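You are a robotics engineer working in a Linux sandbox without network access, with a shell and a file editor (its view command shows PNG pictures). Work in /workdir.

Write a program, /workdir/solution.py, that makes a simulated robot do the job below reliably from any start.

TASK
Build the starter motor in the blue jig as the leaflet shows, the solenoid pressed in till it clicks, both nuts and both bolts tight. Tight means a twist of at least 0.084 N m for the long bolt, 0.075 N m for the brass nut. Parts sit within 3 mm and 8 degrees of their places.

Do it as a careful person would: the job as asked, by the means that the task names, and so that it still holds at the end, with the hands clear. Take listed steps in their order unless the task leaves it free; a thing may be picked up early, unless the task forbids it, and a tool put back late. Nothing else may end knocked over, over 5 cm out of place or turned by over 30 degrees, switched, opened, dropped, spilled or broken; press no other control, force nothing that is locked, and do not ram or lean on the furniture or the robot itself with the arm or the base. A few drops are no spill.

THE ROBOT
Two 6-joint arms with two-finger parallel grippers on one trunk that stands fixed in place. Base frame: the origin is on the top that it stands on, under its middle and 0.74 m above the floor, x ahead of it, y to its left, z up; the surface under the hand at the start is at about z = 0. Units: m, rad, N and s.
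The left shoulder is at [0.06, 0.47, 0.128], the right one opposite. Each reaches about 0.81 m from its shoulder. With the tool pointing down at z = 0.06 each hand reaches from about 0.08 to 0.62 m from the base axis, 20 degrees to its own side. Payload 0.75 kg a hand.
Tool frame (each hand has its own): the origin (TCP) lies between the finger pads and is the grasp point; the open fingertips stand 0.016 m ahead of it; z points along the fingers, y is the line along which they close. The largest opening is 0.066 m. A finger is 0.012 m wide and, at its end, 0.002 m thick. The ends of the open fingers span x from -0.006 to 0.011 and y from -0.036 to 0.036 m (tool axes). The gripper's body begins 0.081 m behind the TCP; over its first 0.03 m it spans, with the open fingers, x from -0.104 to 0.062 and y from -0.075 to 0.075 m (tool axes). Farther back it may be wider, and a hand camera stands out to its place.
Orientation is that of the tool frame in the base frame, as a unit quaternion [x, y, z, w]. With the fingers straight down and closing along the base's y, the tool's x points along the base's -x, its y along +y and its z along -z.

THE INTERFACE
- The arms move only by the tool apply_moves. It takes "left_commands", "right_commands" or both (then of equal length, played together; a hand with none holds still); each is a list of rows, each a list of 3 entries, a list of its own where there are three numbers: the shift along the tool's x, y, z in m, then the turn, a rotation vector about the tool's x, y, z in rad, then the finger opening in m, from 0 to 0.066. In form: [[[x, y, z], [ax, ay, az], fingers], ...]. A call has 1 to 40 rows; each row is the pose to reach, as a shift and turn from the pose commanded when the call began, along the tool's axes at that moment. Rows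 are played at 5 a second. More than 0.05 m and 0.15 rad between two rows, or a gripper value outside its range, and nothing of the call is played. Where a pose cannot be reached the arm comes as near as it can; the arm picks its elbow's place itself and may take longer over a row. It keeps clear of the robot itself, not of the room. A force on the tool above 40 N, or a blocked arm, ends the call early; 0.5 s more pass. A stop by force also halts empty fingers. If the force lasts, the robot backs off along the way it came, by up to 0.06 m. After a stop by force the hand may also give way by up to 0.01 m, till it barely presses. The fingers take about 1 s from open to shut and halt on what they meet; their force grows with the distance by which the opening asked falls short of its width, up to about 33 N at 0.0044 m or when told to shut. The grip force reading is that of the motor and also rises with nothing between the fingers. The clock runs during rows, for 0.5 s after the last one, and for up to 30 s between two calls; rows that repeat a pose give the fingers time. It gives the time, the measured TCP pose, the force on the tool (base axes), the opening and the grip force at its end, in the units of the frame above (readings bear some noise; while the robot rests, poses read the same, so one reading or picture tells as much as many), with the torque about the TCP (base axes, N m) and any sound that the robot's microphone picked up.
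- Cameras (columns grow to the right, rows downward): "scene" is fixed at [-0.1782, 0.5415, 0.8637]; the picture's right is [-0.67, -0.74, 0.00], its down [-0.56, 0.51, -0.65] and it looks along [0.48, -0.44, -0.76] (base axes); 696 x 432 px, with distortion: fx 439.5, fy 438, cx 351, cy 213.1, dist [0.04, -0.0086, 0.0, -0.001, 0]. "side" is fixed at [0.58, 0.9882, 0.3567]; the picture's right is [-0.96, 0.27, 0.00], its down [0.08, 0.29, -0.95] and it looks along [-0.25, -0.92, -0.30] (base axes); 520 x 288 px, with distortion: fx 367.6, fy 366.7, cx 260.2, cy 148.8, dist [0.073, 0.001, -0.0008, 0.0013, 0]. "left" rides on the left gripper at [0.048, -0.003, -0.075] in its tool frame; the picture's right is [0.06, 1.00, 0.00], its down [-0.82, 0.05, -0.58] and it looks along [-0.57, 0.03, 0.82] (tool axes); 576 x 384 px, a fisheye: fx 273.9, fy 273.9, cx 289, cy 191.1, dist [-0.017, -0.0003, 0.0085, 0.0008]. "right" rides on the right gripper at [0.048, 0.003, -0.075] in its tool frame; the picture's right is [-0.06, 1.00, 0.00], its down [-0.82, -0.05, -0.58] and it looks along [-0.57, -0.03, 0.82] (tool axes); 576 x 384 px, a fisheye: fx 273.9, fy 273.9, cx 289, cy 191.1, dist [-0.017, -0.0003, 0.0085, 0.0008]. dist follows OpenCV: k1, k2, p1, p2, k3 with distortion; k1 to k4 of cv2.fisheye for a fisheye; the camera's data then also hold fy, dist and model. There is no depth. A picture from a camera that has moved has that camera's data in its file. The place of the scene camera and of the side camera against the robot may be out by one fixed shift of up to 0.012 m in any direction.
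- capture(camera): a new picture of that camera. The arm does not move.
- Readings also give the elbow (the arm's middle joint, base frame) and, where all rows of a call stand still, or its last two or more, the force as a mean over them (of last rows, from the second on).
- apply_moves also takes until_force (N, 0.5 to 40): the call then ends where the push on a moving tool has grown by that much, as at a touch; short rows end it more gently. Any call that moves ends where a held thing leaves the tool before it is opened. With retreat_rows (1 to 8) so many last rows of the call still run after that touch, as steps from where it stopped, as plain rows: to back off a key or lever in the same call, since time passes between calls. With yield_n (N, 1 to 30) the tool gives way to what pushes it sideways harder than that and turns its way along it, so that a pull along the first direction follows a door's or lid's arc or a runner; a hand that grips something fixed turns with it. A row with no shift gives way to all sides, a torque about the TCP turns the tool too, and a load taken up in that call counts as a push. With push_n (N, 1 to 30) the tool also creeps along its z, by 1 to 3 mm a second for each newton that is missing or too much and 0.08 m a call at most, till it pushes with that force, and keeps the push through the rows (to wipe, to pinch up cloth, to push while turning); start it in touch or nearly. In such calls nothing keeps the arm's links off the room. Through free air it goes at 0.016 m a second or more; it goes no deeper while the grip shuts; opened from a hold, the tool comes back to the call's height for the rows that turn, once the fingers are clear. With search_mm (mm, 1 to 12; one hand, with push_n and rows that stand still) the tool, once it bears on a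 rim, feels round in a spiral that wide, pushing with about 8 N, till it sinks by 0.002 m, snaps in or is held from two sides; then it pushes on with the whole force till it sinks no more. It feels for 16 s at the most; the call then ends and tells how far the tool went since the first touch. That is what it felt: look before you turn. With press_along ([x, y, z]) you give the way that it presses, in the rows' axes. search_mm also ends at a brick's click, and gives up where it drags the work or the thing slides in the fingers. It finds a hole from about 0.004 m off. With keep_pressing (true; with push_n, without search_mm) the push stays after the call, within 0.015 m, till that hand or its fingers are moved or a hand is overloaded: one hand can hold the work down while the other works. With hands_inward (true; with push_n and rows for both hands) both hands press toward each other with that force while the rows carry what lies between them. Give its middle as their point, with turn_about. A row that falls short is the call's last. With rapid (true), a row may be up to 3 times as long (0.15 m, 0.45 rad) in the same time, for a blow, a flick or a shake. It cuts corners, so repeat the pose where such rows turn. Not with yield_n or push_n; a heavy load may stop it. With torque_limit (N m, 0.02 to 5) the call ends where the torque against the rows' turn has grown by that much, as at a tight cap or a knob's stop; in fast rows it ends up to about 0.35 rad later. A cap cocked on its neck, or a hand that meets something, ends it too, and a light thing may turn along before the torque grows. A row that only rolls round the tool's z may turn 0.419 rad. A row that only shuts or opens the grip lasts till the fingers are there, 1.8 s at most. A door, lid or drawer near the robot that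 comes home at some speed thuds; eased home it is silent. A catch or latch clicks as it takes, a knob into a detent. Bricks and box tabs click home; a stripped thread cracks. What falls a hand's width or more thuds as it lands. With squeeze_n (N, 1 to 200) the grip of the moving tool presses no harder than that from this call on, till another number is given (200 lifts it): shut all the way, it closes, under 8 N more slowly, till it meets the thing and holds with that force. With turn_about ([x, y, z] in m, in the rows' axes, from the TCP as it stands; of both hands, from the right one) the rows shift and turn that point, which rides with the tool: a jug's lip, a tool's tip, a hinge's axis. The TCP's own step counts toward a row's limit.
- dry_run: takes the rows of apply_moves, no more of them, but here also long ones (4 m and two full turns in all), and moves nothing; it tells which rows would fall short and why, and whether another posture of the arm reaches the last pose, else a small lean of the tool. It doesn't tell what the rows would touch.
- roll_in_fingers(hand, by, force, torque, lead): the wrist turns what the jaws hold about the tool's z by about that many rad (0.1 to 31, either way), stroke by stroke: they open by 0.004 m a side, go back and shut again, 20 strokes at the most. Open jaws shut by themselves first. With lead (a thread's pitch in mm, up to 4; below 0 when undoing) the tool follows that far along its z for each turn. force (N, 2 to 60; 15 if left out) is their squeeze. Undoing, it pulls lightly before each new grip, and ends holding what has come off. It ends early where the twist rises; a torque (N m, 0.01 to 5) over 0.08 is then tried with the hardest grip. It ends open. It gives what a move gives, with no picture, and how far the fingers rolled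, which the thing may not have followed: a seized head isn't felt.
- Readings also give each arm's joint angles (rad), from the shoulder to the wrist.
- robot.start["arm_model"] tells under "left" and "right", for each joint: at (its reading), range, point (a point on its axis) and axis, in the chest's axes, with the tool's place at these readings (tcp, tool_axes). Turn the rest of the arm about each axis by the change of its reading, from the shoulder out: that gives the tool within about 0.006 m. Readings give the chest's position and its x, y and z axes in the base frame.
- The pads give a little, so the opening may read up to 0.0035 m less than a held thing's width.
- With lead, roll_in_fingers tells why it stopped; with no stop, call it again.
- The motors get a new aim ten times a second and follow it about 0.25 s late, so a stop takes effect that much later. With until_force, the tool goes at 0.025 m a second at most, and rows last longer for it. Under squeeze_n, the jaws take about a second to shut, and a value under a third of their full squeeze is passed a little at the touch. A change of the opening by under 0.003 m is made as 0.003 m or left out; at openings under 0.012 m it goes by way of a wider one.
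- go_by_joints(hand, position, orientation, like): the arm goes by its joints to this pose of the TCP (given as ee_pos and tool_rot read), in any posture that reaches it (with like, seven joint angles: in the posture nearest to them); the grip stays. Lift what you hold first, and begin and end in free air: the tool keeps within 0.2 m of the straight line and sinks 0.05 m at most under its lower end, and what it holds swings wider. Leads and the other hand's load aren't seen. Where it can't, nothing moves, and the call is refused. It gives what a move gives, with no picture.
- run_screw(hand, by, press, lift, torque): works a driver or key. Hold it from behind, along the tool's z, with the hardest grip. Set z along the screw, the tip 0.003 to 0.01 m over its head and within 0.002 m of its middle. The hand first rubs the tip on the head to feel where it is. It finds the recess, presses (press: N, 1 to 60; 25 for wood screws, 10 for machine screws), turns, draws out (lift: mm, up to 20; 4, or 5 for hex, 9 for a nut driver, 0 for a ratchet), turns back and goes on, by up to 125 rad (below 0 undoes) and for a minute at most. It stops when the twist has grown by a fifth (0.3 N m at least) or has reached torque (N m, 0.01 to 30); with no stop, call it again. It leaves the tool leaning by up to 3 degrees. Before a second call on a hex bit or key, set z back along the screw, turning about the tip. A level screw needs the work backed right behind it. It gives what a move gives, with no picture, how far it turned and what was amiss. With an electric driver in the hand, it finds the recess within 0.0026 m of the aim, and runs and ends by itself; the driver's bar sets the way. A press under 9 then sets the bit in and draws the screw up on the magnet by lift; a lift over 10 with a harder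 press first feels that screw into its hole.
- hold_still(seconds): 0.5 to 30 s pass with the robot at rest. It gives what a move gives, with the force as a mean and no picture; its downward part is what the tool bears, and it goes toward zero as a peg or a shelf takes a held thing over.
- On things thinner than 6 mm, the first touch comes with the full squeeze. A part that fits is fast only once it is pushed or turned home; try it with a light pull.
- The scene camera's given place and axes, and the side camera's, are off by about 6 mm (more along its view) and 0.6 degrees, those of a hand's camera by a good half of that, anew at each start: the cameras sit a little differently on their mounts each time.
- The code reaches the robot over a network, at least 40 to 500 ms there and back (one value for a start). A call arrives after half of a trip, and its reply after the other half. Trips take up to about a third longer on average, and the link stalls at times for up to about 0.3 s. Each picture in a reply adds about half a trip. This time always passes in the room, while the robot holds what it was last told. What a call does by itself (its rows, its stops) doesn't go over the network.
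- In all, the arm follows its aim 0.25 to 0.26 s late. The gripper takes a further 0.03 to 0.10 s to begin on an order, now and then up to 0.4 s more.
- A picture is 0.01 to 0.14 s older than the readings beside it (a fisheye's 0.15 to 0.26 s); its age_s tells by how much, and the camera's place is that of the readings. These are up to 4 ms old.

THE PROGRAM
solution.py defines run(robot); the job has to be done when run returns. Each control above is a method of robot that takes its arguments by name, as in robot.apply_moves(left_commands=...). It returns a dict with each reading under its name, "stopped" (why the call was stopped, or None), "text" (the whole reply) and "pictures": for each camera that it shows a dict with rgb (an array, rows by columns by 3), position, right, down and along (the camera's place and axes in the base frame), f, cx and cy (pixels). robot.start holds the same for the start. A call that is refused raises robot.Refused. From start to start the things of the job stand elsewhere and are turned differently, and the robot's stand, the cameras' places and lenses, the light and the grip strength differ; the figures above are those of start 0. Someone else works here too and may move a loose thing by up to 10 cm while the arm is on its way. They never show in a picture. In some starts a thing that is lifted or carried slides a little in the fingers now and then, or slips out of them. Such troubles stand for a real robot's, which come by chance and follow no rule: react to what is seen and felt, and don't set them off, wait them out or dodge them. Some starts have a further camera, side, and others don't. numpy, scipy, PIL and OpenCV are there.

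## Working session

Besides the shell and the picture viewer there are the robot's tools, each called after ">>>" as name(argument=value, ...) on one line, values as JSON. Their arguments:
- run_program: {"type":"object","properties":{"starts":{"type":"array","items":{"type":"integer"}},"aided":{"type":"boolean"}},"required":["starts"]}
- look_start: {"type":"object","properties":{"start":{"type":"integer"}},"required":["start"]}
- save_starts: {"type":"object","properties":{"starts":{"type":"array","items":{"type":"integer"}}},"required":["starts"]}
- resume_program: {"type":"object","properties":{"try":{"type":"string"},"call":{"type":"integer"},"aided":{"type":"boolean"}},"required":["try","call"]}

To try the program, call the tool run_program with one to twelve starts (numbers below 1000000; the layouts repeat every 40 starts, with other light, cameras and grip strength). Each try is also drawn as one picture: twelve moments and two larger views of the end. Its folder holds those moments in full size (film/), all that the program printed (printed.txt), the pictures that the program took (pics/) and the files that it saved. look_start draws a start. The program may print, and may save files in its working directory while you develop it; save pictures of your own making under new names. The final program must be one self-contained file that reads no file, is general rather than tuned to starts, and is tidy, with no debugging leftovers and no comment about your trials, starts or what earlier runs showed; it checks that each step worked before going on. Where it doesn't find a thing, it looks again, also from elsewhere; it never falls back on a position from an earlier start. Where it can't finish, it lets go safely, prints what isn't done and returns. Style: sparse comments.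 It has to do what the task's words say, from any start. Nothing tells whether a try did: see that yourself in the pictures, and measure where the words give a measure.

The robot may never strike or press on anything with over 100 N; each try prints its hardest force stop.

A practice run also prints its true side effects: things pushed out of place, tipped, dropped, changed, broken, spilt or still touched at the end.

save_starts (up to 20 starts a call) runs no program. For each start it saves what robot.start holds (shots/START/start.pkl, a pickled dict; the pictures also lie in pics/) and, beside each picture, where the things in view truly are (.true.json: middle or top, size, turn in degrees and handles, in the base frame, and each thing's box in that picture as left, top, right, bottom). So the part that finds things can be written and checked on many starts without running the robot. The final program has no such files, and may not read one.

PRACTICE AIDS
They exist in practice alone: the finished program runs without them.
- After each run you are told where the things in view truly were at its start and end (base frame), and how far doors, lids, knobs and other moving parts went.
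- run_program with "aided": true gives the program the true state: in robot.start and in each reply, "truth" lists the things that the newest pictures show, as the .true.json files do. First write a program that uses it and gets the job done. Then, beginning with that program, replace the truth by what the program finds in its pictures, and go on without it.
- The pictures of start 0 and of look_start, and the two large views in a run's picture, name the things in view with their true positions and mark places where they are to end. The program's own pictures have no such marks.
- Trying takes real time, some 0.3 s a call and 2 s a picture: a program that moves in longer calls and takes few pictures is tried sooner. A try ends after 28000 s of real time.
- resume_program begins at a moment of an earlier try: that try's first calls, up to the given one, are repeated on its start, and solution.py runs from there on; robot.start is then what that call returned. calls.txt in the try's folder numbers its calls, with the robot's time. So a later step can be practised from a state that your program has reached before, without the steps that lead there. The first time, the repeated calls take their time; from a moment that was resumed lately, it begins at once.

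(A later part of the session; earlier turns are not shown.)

```bash
cd /workdir; cat src/e_arm.py src/f_room.py
```

```text
# ---------------------------------------------------------------- arms

ELBOW, FOREARM, HAND = np.array([0.0596, 0, 0.3]), 0.3, 0.1997
JOINT_AXES = (2, 1, 1, 2, 1, 2)
JOINT_LOW = np.array([-2.9, -1.5, 0.45, -2.3, 0.25, -2.98])
JOINT_HIGH = np.array([2.9, 1.18, 2.9, 2.3, 2.14, 2.98])
STIFFNESS = np.array([43, 200, 210, 10, 37, 10.0])
PLAY = np.array([1.8, 9, 5.8, 2, 3.6, 1.5]) * MM
DOWN = np.diag([-1.0, 1, -1, 1])
OPEN = 0.066


class Trouble(Exception):
    """A step didn't go as planned."""


def spin(axis, angles):
    T = np.tile(np.eye(4), np.shape(angles) + (1, 1))
    a, b = (axis + 1) % 3, (axis + 2) % 3
    T[..., a, a] = T[..., b, b] = np.cos(angles)
    T[..., b, a] = np.sin(angles)
    T[..., a, b] = -T[..., b, a]
    return T


def links(base, q):
    """The frame after each joint; the last is the tool's."""
    frames, T = [], base
    for j, axis in enumerate(JOINT_AXES):
        T = T @ pose({2: ELBOW, 3: FOREARM * EZ, 5: HAND * EZ}.get(j, 0)) @ spin(axis, q[..., j])
        frames.append(T)
    return frames


def joints_for(T):
    """Joint angles for tool poses in the shoulder's frame; a pose out of reach gives a straight elbow."""
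    x, y, z = np.moveaxis(T[..., :3, 3] - HAND * T[..., :3, 2], -1, 0)
    upper, bend, span = norm(ELBOW), np.arctan2(ELBOW[0], ELBOW[2]), np.sqrt(x * x + y * y + z * z)
    a = np.arccos(np.clip((upper ** 2 + span ** 2 - FOREARM ** 2) / (2 * upper * span), -1, 1))
    b = np.arccos(np.clip((span ** 2 - upper ** 2 - FOREARM ** 2) / (2 * upper * FOREARM), -1, 1))
    waist, shoulder, elbow = np.arctan2(y, x), np.arctan2(np.hypot(x, y), z) - a - bend, b + bend
    M = spin(1, -shoulder - elbow) @ spin(2, -waist) @ T
    return np.stack([waist, shoulder, elbow, np.arctan2(M[..., 1, 2], M[..., 0, 2]),
                     np.arccos(np.clip(M[..., 2, 2], -1, 1)), np.arctan2(M[..., 2, 1], -M[..., 2, 0])], -1)


def slack(q):
    """How far joint angles are from their nearest limit."""
    return np.minimum(q - JOINT_LOW, JOINT_HIGH - q).min(-1)


def jacobian(frames):
    """Twist of the tool, in its own frame, per turn of each joint."""
    back = inv(frames[-1])
    return np.array([adjoint(back @ T)[:, 3 + axis] for T, axis in zip(frames, JOINT_AXES)]).T


def steps_between(poses):
    moves = np.linalg.norm(np.diff(poses[:, :3, 3], axis=0), axis=1)
    cosines = (np.einsum('nij,nij->n', poses[1:, :3, :3], poses[:-1, :3, :3]) - 1) / 2
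    return moves, np.arccos(np.clip(cosines, -1, 1))


class Arm:
    """One arm. Poses are true ones: the readings, corrected by what the cameras have shown."""

    def __init__(self, robot, name, sounds):
        self.robot, self.name, self.side, self.sounds = robot, name, 1 if name == 'left' else -1, sounds
        self.shoulder = pose(np.add(robot.start['chest position'], (0.06, 0.47 * self.side, 0)))
        self.base = self.fitted = self.shoulder
        self.zero, self.tip = np.zeros(6), np.eye(4)
        self.read(robot.start)
        self.aim, self.aimed, self.opening = self.reading, self.q, OPEN
        self.mount = inv(self.reading) @ Picture(robot.start['pictures'][name]).given
        self.sag, self.play, self.doubt = np.array([0, -9, -7, 0, -3, 0]) * MM, PLAY.copy(), 3.0
        self.adrift, self.sighted, self.pressing = True, None, False
        self.held, self.grip, self.width, self.held_gap, self.load = None, None, 0.0, 0.0, 0.0

    def read(self, reply):
        def get(key):
            return np.array(reply[f'{self.name}_{key}'], float)

        self.reading = pose(get('ee_pos'), Rotation.from_quat(get('tool_rot')).as_matrix())
        q = get('joint angles')[[0, 1, 3, 4, 5, 6]] * np.where(np.array(JOINT_AXES) == 2, -self.side, 1)
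        frames = links(self.shoulder, q)
        self.q = q + np.linalg.pinv(jacobian(frames)[:3], 0.05) @ (inv(frames[-1]) @ self.reading)[:3, 3]
        self.gap, self.force, self.torque = float(get('finger_gap')), get('wrist_force'), get('torque')
        self.squeeze = float(get('grip_force'))

    def frames(self, q):
        frames = links(self.base, q + self.zero)
        return frames[:-1] + [frames[-1] @ self.tip]

    @property
    def tool(self):
        return self.frames(self.q)[-1]

    def solve(self, T):
        return joints_for(inv(self.base) @ T @ inv(self.tip)) - self.zero

    def correct(self, tool):
        """Takes this as the tool's true pose, for moves nearby."""
        self.base, self.sighted = twist(untwist(tool @ inv(self.tool) @ self.base)), self.q

    def forget(self):
        self.base, self.sighted = self.fitted, None

    def hold(self, thing, grip, width, weight):
        self.held, self.grip, self.width, self.held_gap = thing, grip, width, self.gap
        self.load, self.doubt, thing.tries = weight, self.doubt + 1, 0

    def release(self):
        thing = self.held
        thing.T = self.part
        self.held, self.load = None, 0.0
        return thing

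    @property
    def part(self):
        """The pose of the held part."""
        return self.tool @ self.grip

    @property
    def foot(self):
        return self.part[:3, 3]

    def line(self, T, step=0.012):
        """Joint angles along the straight line from the tool to T."""
        start = self.tool
        move = untwist(inv(start) @ T)
        n = int(max(norm(move[:3]) / step, norm(move[3:]) / (step * 8))) + 1
        path = self.solve(np.array([start @ twist(move * (i + 1) / n) for i in range(n)]))
        if slack(path).min() < -0.06 or np.abs(np.diff(np.r_[[self.q], path], axis=0)).max() > 0.6:
            raise Trouble(f"the {self.name} arm can't reach along that line")
        return path

    def give(self, q, force, ahead=0.0):
        """How far the joints' aims must lead for the tool to exert this force, so far ahead of its origin."""
        frames = self.frames(q)
        frames[-1] = frames[-1] @ shift(z=ahead)
        return jacobian(frames)[:3].T @ (force @ frames[-1][:3, :3]) / STIFFNESS

    def _paced(self, path, speed):
        """One set of joint angles per row, at this speed, slowing toward the end."""
        path = np.r_[[self.q], path]
        fine = np.concatenate([np.linspace(a, b, int(np.abs(b - a).max() / 0.02) + 1, endpoint=False)
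                               for a, b in zip(path, path[1:])] + [path[-1:]])
        moves, turns = steps_between(links(self.shoulder, fine)[-1])
        rows = np.r_[0, np.cumsum(np.max([moves / (0.2 * speed), turns / min(0.135, 3 * speed),
                                          np.abs(np.diff(fine, axis=0)).max(1) / min(0.2, 0.04 + 0.75 * speed)], 0) + 1e-9)]
        marks = np.linspace(0, rows[-1], int(rows[-1]) + 2)
        if rows[-1] > 0.5:
            marks = np.r_[marks[:-1], marks[-1] - marks[1] * np.array([0.45, 0.12, 0])]
        return np.array([np.interp(marks, rows, column) for column in fine.T]).T

    def follow(self, path, speed=0.2, free=True):
        """Plays a joint path, leading each joint by its friction; in free air, learns from how it ends."""
        points = self._paced(np.array(path), speed)
        ways, way = [], np.zeros(6)
        for i, step in enumerate(np.diff(points, axis=0)):
            ahead = points[min(i + 6, len(points) - 1)] - points[i]
            way = np.where((np.abs(ahead) > 0.0004) & (ahead * step > 0), np.sign(step), way)
            ways.append(way)
        borne = np.linspace(self.give(points[0], self.load * EZ), self.give(points[-1], self.load * EZ), len(ways))
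        idle = np.clip((self.aimed - self.q - self.sag - borne[0]) / self.play, -0.6, 0.6)
        ways = np.array(ways)
        aims = points[1:] + self.sag + borne + self.play * np.where(ways == 0, idle, ways)
        whole = self._send(aims)
        self.doubt += 0.03 + min(1.0, 2 * np.abs(points[-1] - points[0]).max() ** 2)
        if whole and free:
            way = way * (np.abs(points[-1] - points[max(0, len(points) - 7)]) > 0.0004)
            surprise = np.clip(self.aimed - self.q - self.sag - borne[-1] - self.play * way, -0.03, 0.03) * (way != 0)
            gain = self.doubt / (self.doubt + 1)
            self.sag, self.doubt = self.sag + gain * surprise, gain
            far = np.abs(points[-1] - points[0]) > 0.008
            self.play = np.clip(self.play + 0.06 * (1 - gain) * surprise * way * far, 0.6 * PLAY, 1.5 * PLAY)
        return whole

    def _send(self, aims, **limits):
        aims = np.r_[[self.aimed], aims]
        moves, turns = steps_between(links(self.shoulder, aims)[-1])
        parts = np.maximum(moves / 0.046, turns / 0.14).astype(int) + 1
        aims = np.concatenate([np.linspace(a, b, n + 1)[1:] for a, b, n in zip(aims, aims[1:], parts)])
        for batch in np.array_split(aims, -(-len(aims) // 40)):
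            poses = links(self.shoulder, batch)[-1]
            rows = [[xi[:3].tolist(), xi[3:].tolist(), self.opening] for xi in map(untwist, inv(self.aim) @ poses)]
            reply = self.call('apply_moves', **{f'{self.name}_commands': rows}, **limits)
            self.aim, self.aimed = poses[-1], batch[-1]
            if reply['stopped'] or 'short' in reply['text']:
                self.lose_aim()
                return False
        return True

    def call(self, control, **arguments):
        try:
            reply = getattr(self.robot, control)(**arguments)
        except self.robot.Refused as refusal:
            raise Trouble(f'a move was refused: {refusal}') from None
        self.read(reply)
        self.sounds += re.findall(r'\b(snap|click|pop)\b', reply['text'])
        if self.held and (self.gap < max(self.held_gap - 0.004, 0.0008) or 'left the tool' in reply['text']):
            thing = self.release()
            thing.lost = True
            self.lose_aim()
            raise Trouble(f'the {thing.name} slipped out of the fingers')
        return reply

    def lose_aim(self, aimed=None):
        """After a stop the motors keep their lead, but their aims are known only roughly."""
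        self.aimed = self.q + self.sag + self.give(self.q, self.load * EZ) if aimed is None else aimed
        self.aim, self.adrift, self.doubt = links(self.shoulder, self.aimed)[-1], True, self.doubt + 1

    def find_aim(self):
        """In free air, makes the robot's commanded pose a known one again."""
        if self.adrift:
            self.aimed = np.clip(self.aimed, JOINT_LOW, JOINT_HIGH)
            aim = links(self.shoulder, self.aimed)[-1]
            self.call('go_by_joints', hand=self.name, position=aim[:3, 3].tolist(),
                      orientation=Rotation.from_matrix(aim[:3, :3]).as_quat().tolist(),
                      like=np.insert(self.aimed * np.where(np.array(JOINT_AXES) == 2, -self.side, 1), 2, 0).tolist())
            self.aim, self.adrift = aim, False

    def go(self, T, speed=0.1, within=None, free=True):
        """Moves the tool straight to T and corrects it to come within that distance, unless something is in its way."""
        sag, whole, last = self.sag, self.follow(self.line(T), speed, free), np.inf
        for _ in range(5 if within else 0):
            miss = norm(untwist(inv(self.tool) @ T) * [1, 1, 1, 0.04, 0.04, 0.04])
            if miss < within or not whole:
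                break
            if miss > max(0.005, 0.85 * last):
                self.sag = sag
                return False
            whole, last = self.follow(self.line(T), 0.03), miss
        return whole

    def hover(self, T, within=0.0007):
        """Brings the held part to a pose nearby."""
        lever = 0.09 if self.held.name == 'bolt' else 0.04
        for _ in range(4):
            if norm(untwist(inv(T) @ self.part) * [1, 1, 0.5, lever, lever, 0.02]) > within:
                self.go(T @ inv(self.grip), 0.03)

    def press(self, q, force):
        """Makes the fingertips, which rest on something in this posture, bear straight down with this force."""
        aim = np.clip(q + self.sag - self.give(q, force * EZ, 0.016), JOINT_LOW, JOINT_HIGH)
        self._send(np.linspace(self.aimed, aim, 7)[[1, 2, 3, 4, 5, 6, 6, 6]])
        self.pressing = force > 0

    def roll(self, to, step, limit):
        """Turns the last joint alone to this angle, or till the torque has grown by the limit; tells why it stopped early."""
        angles = np.linspace(0, to - self.aimed[5], int(abs(to - self.aimed[5]) / step) + 2)[1:41].tolist()
        rows = [[[0, 0, 0], [0, 0, angle], self.opening] for angle in angles]
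        stopped = self.call('apply_moves', **{f'{self.name}_commands': rows}, torque_limit=limit)['stopped'] or ''
        self.aim, self.aimed = self.aim @ rz(angles[-1]), self.aimed + angles[-1] * np.eye(6)[5]
        if stopped:
            self.lose_aim(np.r_[self.aimed[:5], self.q[5]])
            if 'torque' not in stopped and 'left the tool' not in stopped:
                raise Trouble(f'the {self.name} wrist was stopped')
        return stopped

    def relax(self, opening, **limits):
        """Moves the fingers while the joints' aims go to where friction holds the arm best."""
        self.opening = min(opening, OPEN)
        self._send((self.q + self.sag)[None], **limits)

    def set_fingers(self, opening, **limits):
        self.opening = min(opening, OPEN)
        self._send(self.aimed[None], **limits)

    def picture(self):
        return Picture(self.robot.capture(camera=self.name)['pictures'][self.name])


# ---------------------------------------------------------------- the room and routes through it

POSTS = np.array([(0, 0, 0.03, 0.065), *[(-0.17 * z, 0, z, 0.045) for z in np.arange(0.09, 0.7, 0.05)],
                  *[(0.06, y, z, r) for y in (-0.47, 0.47) for z, r in ((-0.13, 0.175), (0.05, 0.085), (0.11, 0.08))]])
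HAND_BALLS = np.array([(0, 0, -0.01, 0.04), (0, 0.03, -0.05, 0.04), (0, -0.03, -0.05, 0.04), (0, 0.05, -0.095, 0.04),
                       (0, -0.05, -0.095, 0.04), (0.04, 0, -0.085, 0.035), (-0.065, 0, -0.125, 0.06),
                       (0, 0, -0.14, 0.05), (0, 0, -0.2, 0.055)])
UPPER_ARM = np.array([(0, 0, 0.19), (0, 0, 0.25), (0, 0, 0.3)])
LOWER_ARM = np.array([(0, 0, z) for z in np.linspace(0, 0.3, 7)])
LINK_RADIUS = 0.06
PAD, PAD_HALF, TIP = 0.0014, 0.007, 0.0178


class Thing:
    def __init__(self, name, T, lost=False):
        self.name, self.shape, self.T, self.lost = name, shape_of(name), T, lost
        self.seated = self.covered = self.examined = False
        self.tries = 0

    @property
    def middle(self):
        return apply(self.T, self.shape.middle)


def thinned(points, size):
    return points[np.unique(np.floor(points / size), axis=0, return_index=True)[1]]


@functools.cache
def finger_points():
    shape = shape_of('fingerp')
    points = np.r_[shape.points, shape.skin]
    tip = points[:, 2] > -0.008
    pad = [(x, y, z) for x in np.linspace(PAD - PAD_HALF, PAD + PAD_HALF, 5) for y in (0, 0.003) for z in TIP - np.arange(3) * 0.0035]
    return np.r_[pad, thinned(points[tip], 0.0035), thinned(points[~tip], 0.009)]


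def hand_points(gap):
    """Points on the hand in the tool's axes, each with the room that it needs."""
    finger, palm = finger_points() + gap / 2 * EY, shape_of('palm').skin
    return np.r_[finger, finger * [1, -1, 1], palm], np.r_[np.zeros(2 * len(finger)), np.full(len(palm), 0.006)]


def link_points(frames):
    return np.concatenate([apply(frames[1], UPPER_ARM), apply(frames[2], LOWER_ARM)], -2)


class Room:
    """Both arms and all that is known to stand around them."""

    def __init__(self, robot):
        self.robot, self.things, self.sounds = robot, [], []
        self.arms = [Arm(robot, name, self.sounds) for name in ('left', 'right')]
        self.floor, self.wall = 0.155, np.array([1, 0, 0, 0.68])
        self.posts, self.errors, self.rng = POSTS, np.zeros(42), np.random.default_rng(0)

    @property
    def latched(self):
        """Whether a catch was heard to take, and not to pop out since."""
        return bool(self.sounds) and self.sounds[-1] != 'pop'

    def other(self, arm):
        return self.arms[arm is self.arms[0]]

    def named(self, name):
        return [t for t in self.things if t.name == name]

    def learn(self, views):
        """Fits the joints' zeros, both ends of each arm and the trunk's place to the true tool poses of these views."""
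        prior = np.repeat([0.012, 0.035, 0.003, 0.003, 0.003, 0.004] * 2, 3)
        prior = np.r_[prior, 0.02, 0.02, 0.001, 0.001, 0.001, 0.05] ** -2
        for arm in self.arms:
            arm.forget()
        for _ in range(3):
            H, b = np.diag(prior), -prior * self.errors
            for view in views:
                arm, A = view.arm, np.zeros((6, 42))
                frames, first = arm.frames(view.q), 18 * self.arms.index(arm)
                back = inv(frames[-1])
                A[:, first:first + 18] = np.c_[jacobian(frames), adjoint(back @ arm.base), np.eye(6)]
                A[:, 36:], miss = adjoint(back), untwist(back @ view.tool.T)
                weight = np.linalg.inv(view.tool.spread + np.diag([0.0007] * 3 + [0.003] * 3) ** 2)
                weight /= max(1, miss @ weight @ miss / 30) ** 0.5
                H, b = H + A.T @ weight @ A, b + A.T @ weight @ miss
            self.errors += np.linalg.solve(H, b)
            trunk = twist(self.errors[36:])
            for arm, x in zip(self.arms, self.errors[:36].reshape(2, 18)):
                arm.base = arm.fitted = trunk @ arm.shoulder @ twist(x[6:12])
                arm.zero, arm.tip = x[:6].copy(), twist(x[12:])
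        self.posts = np.c_[apply(trunk, POSTS[:, :3]), POSTS[:, 3]]

    def balls(self, arm, q):
        """The arm at q, with what it holds, as rows of x, y, z and radius."""
        frames = arm.frames(q)
        joints = link_points(frames)
        balls = [np.c_[joints, np.full(len(joints), LINK_RADIUS)],
                 np.c_[apply(frames[-1], HAND_BALLS[:, :3]), HAND_BALLS[:, 3]]]
        if arm.held:
            balls.append([[*apply(frames[-1] @ arm.grip, arm.held.shape.middle), arm.held.shape.radius]])
        return np.concatenate(balls)

    def clearance(self, arm, q, gap, most=0.02, skip=(), balls=None, load=True):
        """The free room around the arm in each of the postures q, up to most."""
        frames = arm.frames(np.atleast_2d(q))
        points, radii = hand_points(gap)
        if arm.held and load:
            skin = apply(arm.grip, thinned(arm.held.shape.skin, 0.008))
            points, radii = np.r_[points, skin], np.r_[radii, np.zeros(len(skin))]
        points = np.concatenate([apply(frames[-1], points), link_points(frames)], 1).astype('f4')
        radii = np.r_[radii, np.full(points.shape[1] - len(radii), LINK_RADIUS)].astype('f4')
        free = np.minimum(np.minimum(points[..., 2] - self.floor, self.wall[3] - points @ self.wall[:3]) - radii, most).min(1)
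        other = self.other(arm)
        balls = np.r_[self.posts, self.balls(other, other.q) if balls is None else balls]
        coarse = np.concatenate([apply(frames[-1], HAND_BALLS[:, :3]), link_points(frames)], 1)
        sizes = np.r_[HAND_BALLS[:, 3], np.full(coarse.shape[1] - len(HAND_BALLS), LINK_RADIUS)]
        near = np.linalg.norm(coarse[:, :, None] - balls[:, :3], axis=-1) - sizes[:, None] - balls[:, 3]
        for ball in np.flatnonzero(near.min((0, 1)) < most + 0.1):
            k = np.flatnonzero(near[..., ball].min(1) < most + 0.1)
            away = np.linalg.norm(points[k] - balls[ball, :3].astype('f4'), axis=-1) - radii - balls[ball, 3]
            free[k] = np.minimum(free[k], away.min(1))
        low, high = points.min(1) - LINK_RADIUS - most, points.max(1) + LINK_RADIUS + most
        for thing in self.things:
            shape, middle = thing.shape, thing.middle
            k = np.flatnonzero(((middle + shape.radius > low) & (middle - shape.radius < high)).all(1) & (free > -0.004))
            if thing is arm.held or thing in skip or thing.covered or thing.lost or not len(k):
                continue
            local = apply(inv(thing.T).astype('f4'), points[k])
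            rough = np.maximum(shape.low.astype('f4') - local, local - shape.high.astype('f4')).max(-1) - radii
            i, j = np.nonzero(rough < free[k, None])
            if len(i):
                np.minimum.at(free, k[i], shape.distance(local[i, j], most + radii[j].max()) - radii[j])
        return free

    def lift(self, thing):
        """How far a thing has to rise to come out of whatever it stands in."""
        near = [t for t in self.things if t is not thing and not t.lost and norm(t.middle - thing.middle) < 0.2]
        skin = apply(thing.T, thinned(thing.shape.skin, 0.004))
        for rise in np.arange(0.02, 0.14, 0.005):
            if all(t.shape.distance(apply(inv(t.T), skin + rise * EZ), 0.005).min() > 0.004 for t in near):
                break
        return rise + 0.01

    def route(self, arm, goal, level, margin=0.02):
        """A joint path to the goal that keeps clear of everything; if level, the tool keeps its slant."""
        gap, ends = max(arm.gap, arm.opening) if not arm.held else arm.gap, np.array([arm.q, goal])
        tight = self.clearance(arm, ends, gap, margin)
        tools = arm.frames(ends)[-1]

        def levelled(q):
            if not level:
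                return q
            T = arm.frames(q)[-1]
            up = T[:, :3, :3] @ tools[1, 2, :3]
            T[:, :3, :3] = Rotation.from_rotvec(unit(np.cross(up, EZ)) * np.arccos(np.clip(up[:, 2:], -1, 1))).as_matrix() @ T[:, :3, :3]
            return np.clip(arm.solve(T), JOINT_LOW + 0.02, JOINT_HIGH - 0.02)

        def passes(q):
            T = arm.frames(q)[-1]
            away = np.linalg.norm(T[:, None, :3, 3] - tools[:, :3, 3], axis=-1)
            need = np.minimum((np.minimum(0.7 * tight, tight - 0.002) + 0.2 * away).min(1), margin - 1e-4)
            return (self.clearance(arm, q, gap, margin) >= need) & ((T[:, 2, :3] @ tools[1, 2, :3] > 0.99) | (not level))

        def leg(a, b):
            """The postures from a to b, or None if that way isn't free."""
            q = levelled(np.linspace(a, b, int(np.abs((b - a) * [1, 1, 1, 0.5, 0.5, 0.3]).max() / 0.03) + 2))
            smooth = np.abs(np.diff(np.r_[[a], q, [b]], axis=0)).max() < 0.4
            return q if smooth and (len(q) < 8 or passes(q[2::4]).all()) and passes(q).all() else None

        nodes, known = ends, {(0, 1): leg(*ends)}
        if known[0, 1] is not None:
            return np.r_[known[0, 1], [goal]]
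        for spread in (0.3, 0.6, 1.0, 1.0):
            share = np.clip(self.rng.uniform(-0.3, 1.3, (60, 1)), 0, 1)
            fresh = ends[0] + share * (ends[1] - ends[0]) + self.rng.normal(0, spread, (60, 6)) * [0.3, 0.3, 0.4, 0.3, 0.4, 0.3]
            fresh[:, 1] -= spread * self.rng.uniform(0, 0.7, 60)
            exits = [arm.solve(shift(z=up) @ T @ shift(z=-back)) for T in tools
                     for up, back in ((0, 0.06 * spread), (0.1 * spread, 0.1 * spread), (0.15 * spread, 0))]
            fresh = levelled(np.clip(np.r_[fresh, exits], JOINT_LOW + 0.05, JOINT_HIGH - 0.05))
            nodes = np.r_[nodes, fresh[passes(fresh)]]
            cost = np.linalg.norm((nodes[:, None] - nodes) * [1, 1, 1, 0.5, 0.5, 0.3], axis=-1) ** 1.1 + 0.05
            for _ in range(60):
                for (i, j), way in known.items():
                    cost[i, j] = cost[j, i] = 0 if way is None else cost[i, j]
                before = dijkstra(cost, indices=0, return_predecessors=True)[1]
                if before[1] < 0:
                    break
                path = [1]
                while path[0]:
                    path.insert(0, before[path[0]])
                for pair in zip(path, path[1:]):
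                    if pair not in known:
                        known[pair] = leg(*nodes[list(pair)])
                    if known[pair] is None:
                        break
                else:
                    return np.concatenate([known[pair] for pair in zip(path, path[1:])] + [[goal]])
        if level:
            return self.route(arm, goal, False, margin)
        raise Trouble(f'no free way for the {arm.name} arm')

    def travel(self, arm, goal, first=True):
        """Takes the arm to a posture, once more and slowly if it is stopped; if it comes first, the other one makes way."""
        other, speed = self.other(arm), 0.22 / (1 + arm.load / 8)
        for near, pace in ((0.01, speed), (0.08, speed / 3), (0.08, None)):
            if np.abs(goal - arm.q).max() < near:
                return
            if not pace:
                raise Trouble(f'the {arm.name} arm was stopped on its way')
            if arm.adrift and self.clearance(arm, arm.q, arm.gap, 0.01)[0] > 0.008:
                with contextlib.suppress(Trouble):
                    arm.find_aim()
            level = bool(arm.held) and arm.tool[2, :3] @ arm.frames(goal)[-1][2, :3] > 0.985
            try:
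                path = self.route(arm, goal, level)
            except Trouble:
                if not first or other.pressing:
                    raise
                self.park(other, False)
                path = self.route(arm, goal, level)
            if all(arm.follow(piece, pace) for piece in np.array_split(path, 2 if arm.held and len(path) > 12 else 1)):
                return

    def visit(self, arm, postures, balls=None):
        """Brings the open hand to the first of these postures that has room; tells whether it could."""
        batches = np.array_split(postures, len(postures) // 25 + 1)
        free = (q[self.clearance(arm, q, OPEN, 0.03, balls=balls) > 0.025] for q in batches if len(q))
        for q in itertools.islice((q[0] for q in free if len(q)), 4):
            with contextlib.suppress(Trouble):
                self.travel(arm, q, balls is None)
                return True
        return False

    def rise(self, arm):
        """Lifts a low hand straight up or back, where it has room for that."""
        for T in (shift(z=0.1) @ arm.tool, shift(z=0.05) @ arm.tool @ shift(z=-0.05), arm.tool @ shift(z=-0.06)):
            with contextlib.suppress(Trouble):
                if arm.tool[2, 3] > 0.18 or self.clearance(arm, arm.line(T)[1:], arm.gap, 0.005).min() > 0.002 and arm.go(T):
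                    return

    def park(self, arm, first=True):
        self.travel(arm, np.array([-0.2 * arm.side, -0.45, 1.9, 0, 1.3, 0]), first)

    def make_way(self, arm, postures):
        """Parks the other arm if it stands near any of these postures."""
        other = self.other(arm)
        theirs, mine = self.balls(other, other.q), np.concatenate([self.balls(arm, q) for q in postures])
        apart = np.linalg.norm(mine[:, None, :3] - theirs[:, :3], axis=-1) - mine[:, 3:] - theirs[:, 3]
        if apart.min() < 0.03 and not other.pressing:
            self.park(other, False)
```

```bash
cd /workdir; cat src/c_models.py; grep -n "def resting" -A22 src/b_solid.py
```

```text
PINS = [polar(51.8, 180), polar(51.8, -54.4)]
EARS = [(0, 42), (0, -42)]
SIDE_BORE = (63.9, 0)
STUDS = [(2, 15.9), (2, -15.9)]
PLANET_PINS = [polar(15.2, a) for a in (90, 210, 330)]
EYE = (63.9 + 2, 15.9)


def finger(side):
    """One finger in the tool's axes, with the inner face of its tip at y = 0."""
    def piece(*corners):
        faces = [(x, 0.098 * (16 - z), 0.9 + 24.9 * (16 - max(z, -35)) / 50, z) for x, z in corners]
        return Convex(DARK, [(x, side * y, z) for x, inner, outer, z in faces for y in (inner, outer)])

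    knee, back = (17.5, -37), (-22.3, -37)
    return Shape([piece((-3.1, 16), (7.6, 16), knee, back),
                  piece(knee, (25, -44), (26, -49), (23, -53), (-25.5, -53), back),
                  piece((19, -53), (19, -81), (-19, -81), (-19, -53))], 1.2, 1)


def make_fingerp():
    return finger(1)


def make_fingerm():
    return finger(-1)


def make_jig():
    return Shape([
        block(BLUE, -94.8, 105, -65.9, 60, 0, 7.8, rounded=7.9),
        block(BLUE, -65.5, 59.9, -49.4, -40.1, 7.8, 46.3), block(BLUE, -65.5, 59.9, 34.4, 43.7, 7.8, 46.3),
        block(BLUE, -69.7, 63.9, -55.9, 48.1, 46.3, 53.7, rounded=6), tube(CUT, 28.3, 46.3, 53.7),
        *[Turned(STEEL, [(0, 53.7), (4, 53.7), (4, 59.6), (2.4, 62.4), (0, 62.4)], at) for at in PINS],
        *[tube(STEEL, 6.8, 7.8, 9, at=(x, y)) for x in (-83, 93.2) for y in (-54.1, 48.1)]], 3, 1.5)


def make_nose():
    return Shape([
        tube(STEEL, 24.7, 0, 12), plate(STEEL, [(0, 0, 39.9), *[(x, y, 11.2) for x, y in PINS]], 12, 19.3),
        tube(STEEL, 35.1, 19.3, 56.2), plate(STEEL, [(0, 0, 36.8), (*SIDE_BORE, 29)], 56.2, 66.5),
        *[plate(STEEL, [(x, y, 7.8), (x, y * 0.75, 10.9)], 56.2, 66.5) for x, y in EARS],
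        tube(STEEL, 23.6, 40.1, 56.2, at=SIDE_BORE), tube(STEEL, 1.8, 66.5, 70.8, at=(84.9, 0)),
        Turned(CUT, [(0, 0), (16.7, 0), (16.7, 31.5), (22, 31.5), (26.8, 29.8), (26.8, 53.5), (30.5, 53.5),
                     (30.5, 66.5), (0, 66.5)]),
        tube(CUT, 15.2, 57.6, 66.5, at=SIDE_BORE), tube(CUT, 11.8, 41.2, 57.6, at=SIDE_BORE),
        *[tube(CUT, 4.9, 12, 19.3, at=at) for at in PINS], *[tube(CUT, 3.5, 56.2, 66.5, at=at) for at in EARS]])


def make_pinion():
    return Shape([
        tube(DARK, 11.3, 0, 24.8), tube(DARK, 7.8, 24.8, 32.1),
        Turned(OLIVE, [(0, 32.1), (15.8, 32.1), (19.6, 35.2), (19.6, 55.8), (18.1, 58.3), (0, 58.3)]),
        tube(STEEL, 12.9, 58.3, 76),
        Turned(CUT, [(0, 0), (5.9, 0), (5.9, 73.5), (8, 76), (0, 76)])], 1.5, 0.7)


def make_ring():
    return Shape([
        tube(CREAM, 30, 0, 25), tube(CUT, 27.4, 22, 25), tube(CUT, 24.2, 4.2, 22),
        tube(CUT, 6.5, 0, 4.2)], 1.5, 0.7)


def make_carrier():
    return Shape([
        tube(STEEL, 5.5, 0, 61), tube(STEEL, 21.9, 61, 64.7),
        *[Turned(STEEL, [(0, 64.7), (2.9, 64.7), (2.9, 75.3), (2.9 - 1.2, 75.3 + 1.3), (0, 75.3 + 1.3)], at)
          for at in PLANET_PINS]], 1.2, 0.6)


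def make_planet():
    return Shape([tube(DARK, 9.7, 0, 12), Turned(COPPER, [(2.4, 0), (5, 0), (5, 12.4), (2.4, 12.4)]),
                  tube(CUT, 2.4, 0, 13)], 1, 0.5, rough=0.4)


def make_bearing():
    return Shape([tube(WHITE, 26.9, 0, 2), tube(WHITE, 10.5, 2, 10.5),
                  Turned(CUT, [(0, 0), (6.8, 0), (6.8, 7.5), (8.1, 10.5), (0, 10.5)])], 1.5, 0.5)


def make_armature():
    return Shape([
        tube(DARK, 5.4, 0, 12.5), tube(STEEL, 5.6, 12.5, 24.5),
        Turned(COPPER, [(0, 24.5), (14.8, 24.5), (19.1, 27.6), (22.1, 33.4), (0, 33.4)]), tube(DARK, 22.2, 33.4, 71.9),
        Turned(COPPER, [(0, 71.9), (20.1, 71.9), (20.6, 79), (13.9, 87.6), (13.9, 107.2), (0, 107.2)]),
        Turned(STEEL, [(0, 107.2), (3.9, 107.2), (3.9, 119), (4.1, 120), (0, 120)])], 1.5, 0.7)


def make_barrel():
    return Shape([tube(DARK, 32.6, 0, 90, 30.1), tube(DARK, 30.1, 22.9, 68.1, 23.4)], 2, 0.8)


def make_plunger():
    return Shape([Turned(STEEL, [(0, 0), (10.9 - 1.5, 0), (10.9, 1.5), (10.9, 42.5), (10.9 - 1.5, 44), (0, 44)])], 1.2, 0.6)


def make_solenoid():
    return Shape([
        tube(STEEL, 14.4, 0, 6.3, 11.5),
        Turned(GOLD, [(0, 6.3), (26.4 - 1, 6.3), (26.4, 6.3 + 1), (26.4, 62.6), (24.8, 64.8), (0, 64.8)]),
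        Turned(DARK, [(0, 64.8), (24.8, 64.8), (24.8, 74.1), (23.4, 75.8), (0, 75.8)]),
        *[tube(DARK, 7.7, 75.8, 79.4, at=at) for at in STUDS],
        *[Turned(COPPER, [(0, 79.4), (3.9, 79.4), (3.9, 96), (2.7, 97.7), (0, 97.7)], at) for at in STUDS],
        block(BRASS, 12.8, 12.8 + 1, -3, 3, 75.8, 84.7), tube(CUT, 2.3, 6.3, 11, at=(21.1, 0))], 1.5, 0.7,
        paint=prism(WHITE, [polar(r, a) for r in (24, 40) for a in (-135, -45)], 41, 61.5))


def make_brushes():
    holders = ((OLIVE, 45), (DARK, 135), (OLIVE, 225), (DARK, 315))
    pigtail = [(21.8, -0.5, 11.9), (21.6, 9.3, 14.8), (13.8, 21.6, 3.7)]
    return Shape([
        tube(OLIVE, 32.8, 0, 2.8, 15.2), tube(DARK, 29.6, -4.2, 0, 26),
        *[block(stuff, 16.8, 27.8, -5.8, 5.8, 2.8, 11.9, degrees=angle) for stuff, angle in holders],
        *[piece for _, angle in holders[:3] for piece in wire(COPPER, 1.3, *apply(rz(angle * DEG), pigtail))],
        block(DARK, 25.3, 39.2, -5.4, 5.4, 4.8, 12.3, degrees=6.7),
        *wire(DARK, 2.6, (39, 5, 9), (44.3, 5.9, 5.8), (47.2, 8, -8.4), (54, 11.7, -12.2)),
        tube(COPPER, 8.5, -15.4, -15.4 + 1.2, 5.3, at=EYE)], 1.5, 0.6)


def make_cover():
    notch = (-30, 55.9)
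    return Shape([
        tube(DARK, 35.4, 0, 22.9, 33.3), prism(CUT, [(0, 0), *[polar(60, a) for a in notch]], 0, 22.9),
        *[block(DARK, 33.3, 35.4, 0, side, 0, 22.9, degrees=a) for a, side in zip(notch, (-0.8, 0.8))],
        Turned(DARK, [(0, 22.9), (35.4, 22.9), (35.4, 23.2), (10.1, 25.6), (10.1, 37.5), (0, 37.5)]),
        *[tube(DARK, 7.4, 5.3, 24.5, 4.2, at) for at in EARS]], 1.5, 0.7)


def make_nut():
    return Shape([Turned(BRASS, [(0, 0), (8.4, 0), (8.4, 0.2), (6, 2.5), (0, 2.6)]), hexagon(BRASS, 12.5, 1, 9.1), tube(CUT, 4.1, 0, 9.1)], 0.8, 0.4, rough=0.25)


def make_bolt():
    return Shape([tube(STEEL, 2.5, 0, 125.4), tube(STEEL, 6.7, 125.4, 125.4 + 1.5), hexagon(STEEL, 10.4, 125.4 + 1.5, 134)], 1, 0.5)


def make_head():
    return Shape(make_bolt().solids[1:], 1, 0.5)


def make_palm():
    return Shape([block(DARK, -24, 24, -78, 78, -112, -80), block(DARK, -30, 30, -32, 32, -260, -112),
                  block(DARK, 24, 64, -14, 14, -100, -66), block(DARK, -106, -30, -42, 42, -150, -104)], 12, 4)


def make_rack():
    return Shape([block(WOOD, -30, 30, -115, 115, 0, 42),
                  *[tube(CUT, r, 4, 42, at=(0, y)) for y, r in ((-78, 13), (0, 7), (78, 7))]], 4, 2)


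def make_pad():
    return Shape([block(WOOD, -37.7, 37.7, -37.7, 37.7, 0, 23)], 3, 2)


def make_stand():
    return Shape([block(WOOD, -45, 45, -28, 28, 0, 42),
                  *[tube(CUT, 3.5, 4, 42, at=(x, 0)) for x in (-22, 22)]], 3, 1.5)


def make_leaflet():
    return Shape([Convex(WHITE, [(x, y, z) for x, z in ((0, 0), (150, 265), (151, 265), (151, 0)) for y in (-213, 213)])], 12, 8)


@functools.cache
def shape_of(name):
    return globals()['make_' + name]()
173:    def resting(self, up):
174-        """The pose, over the origin, in which it comes to rest if set down with this side up."""
175-        rng, arms = np.random.default_rng(0), self.centre - self.points
176-        for size in [0.002] * 2 + [0.02] * 90 + [0.004] * 8:
177-            ups = unit(np.r_[[up], up + rng.normal(0, size, (12, 3))])
178-            heights = (arms @ ups.T).max(0)
179-            heights[0] -= 0.002 * size
180-            up = ups[heights.argmin()]
181-        return shift(z=heights.min()) @ between(up, EZ) @ pose(-self.centre)
182-
183-    def distance(self, points, most):
184-        """How far points in the shape's frame are from it, up to most; below zero inside."""
185-        cells = np.clip(((points - self.origin) / self.cell + 0.5).astype(int), 0, np.array(self.grid.shape) - 1)
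186-        away = np.minimum(self.surface.query(points, distance_upper_bound=most + self.cell)[0], most + self.cell)
187-        return np.where(self.grid[tuple(cells.T)] > 0, -away, away) - 0.5 * self.cell
188-
189-    def hides(self, points, eye):
190-        """Which of the points this shape hides from the eye; all in the shape's frame."""
191-        start = ((points - self.origin) / self.cell + 0.5).astype('f4')
192-        way = unit(eye - points).astype('f4') + np.float32(1e-9)
193-        size = np.array(self.grid.shape, 'f4')
194-        t0, t1 = (0.01 - start) / way, (size - 0.01 - start) / way
195-        enter = np.maximum(np.minimum(t0, t1).max(1), 0)
```

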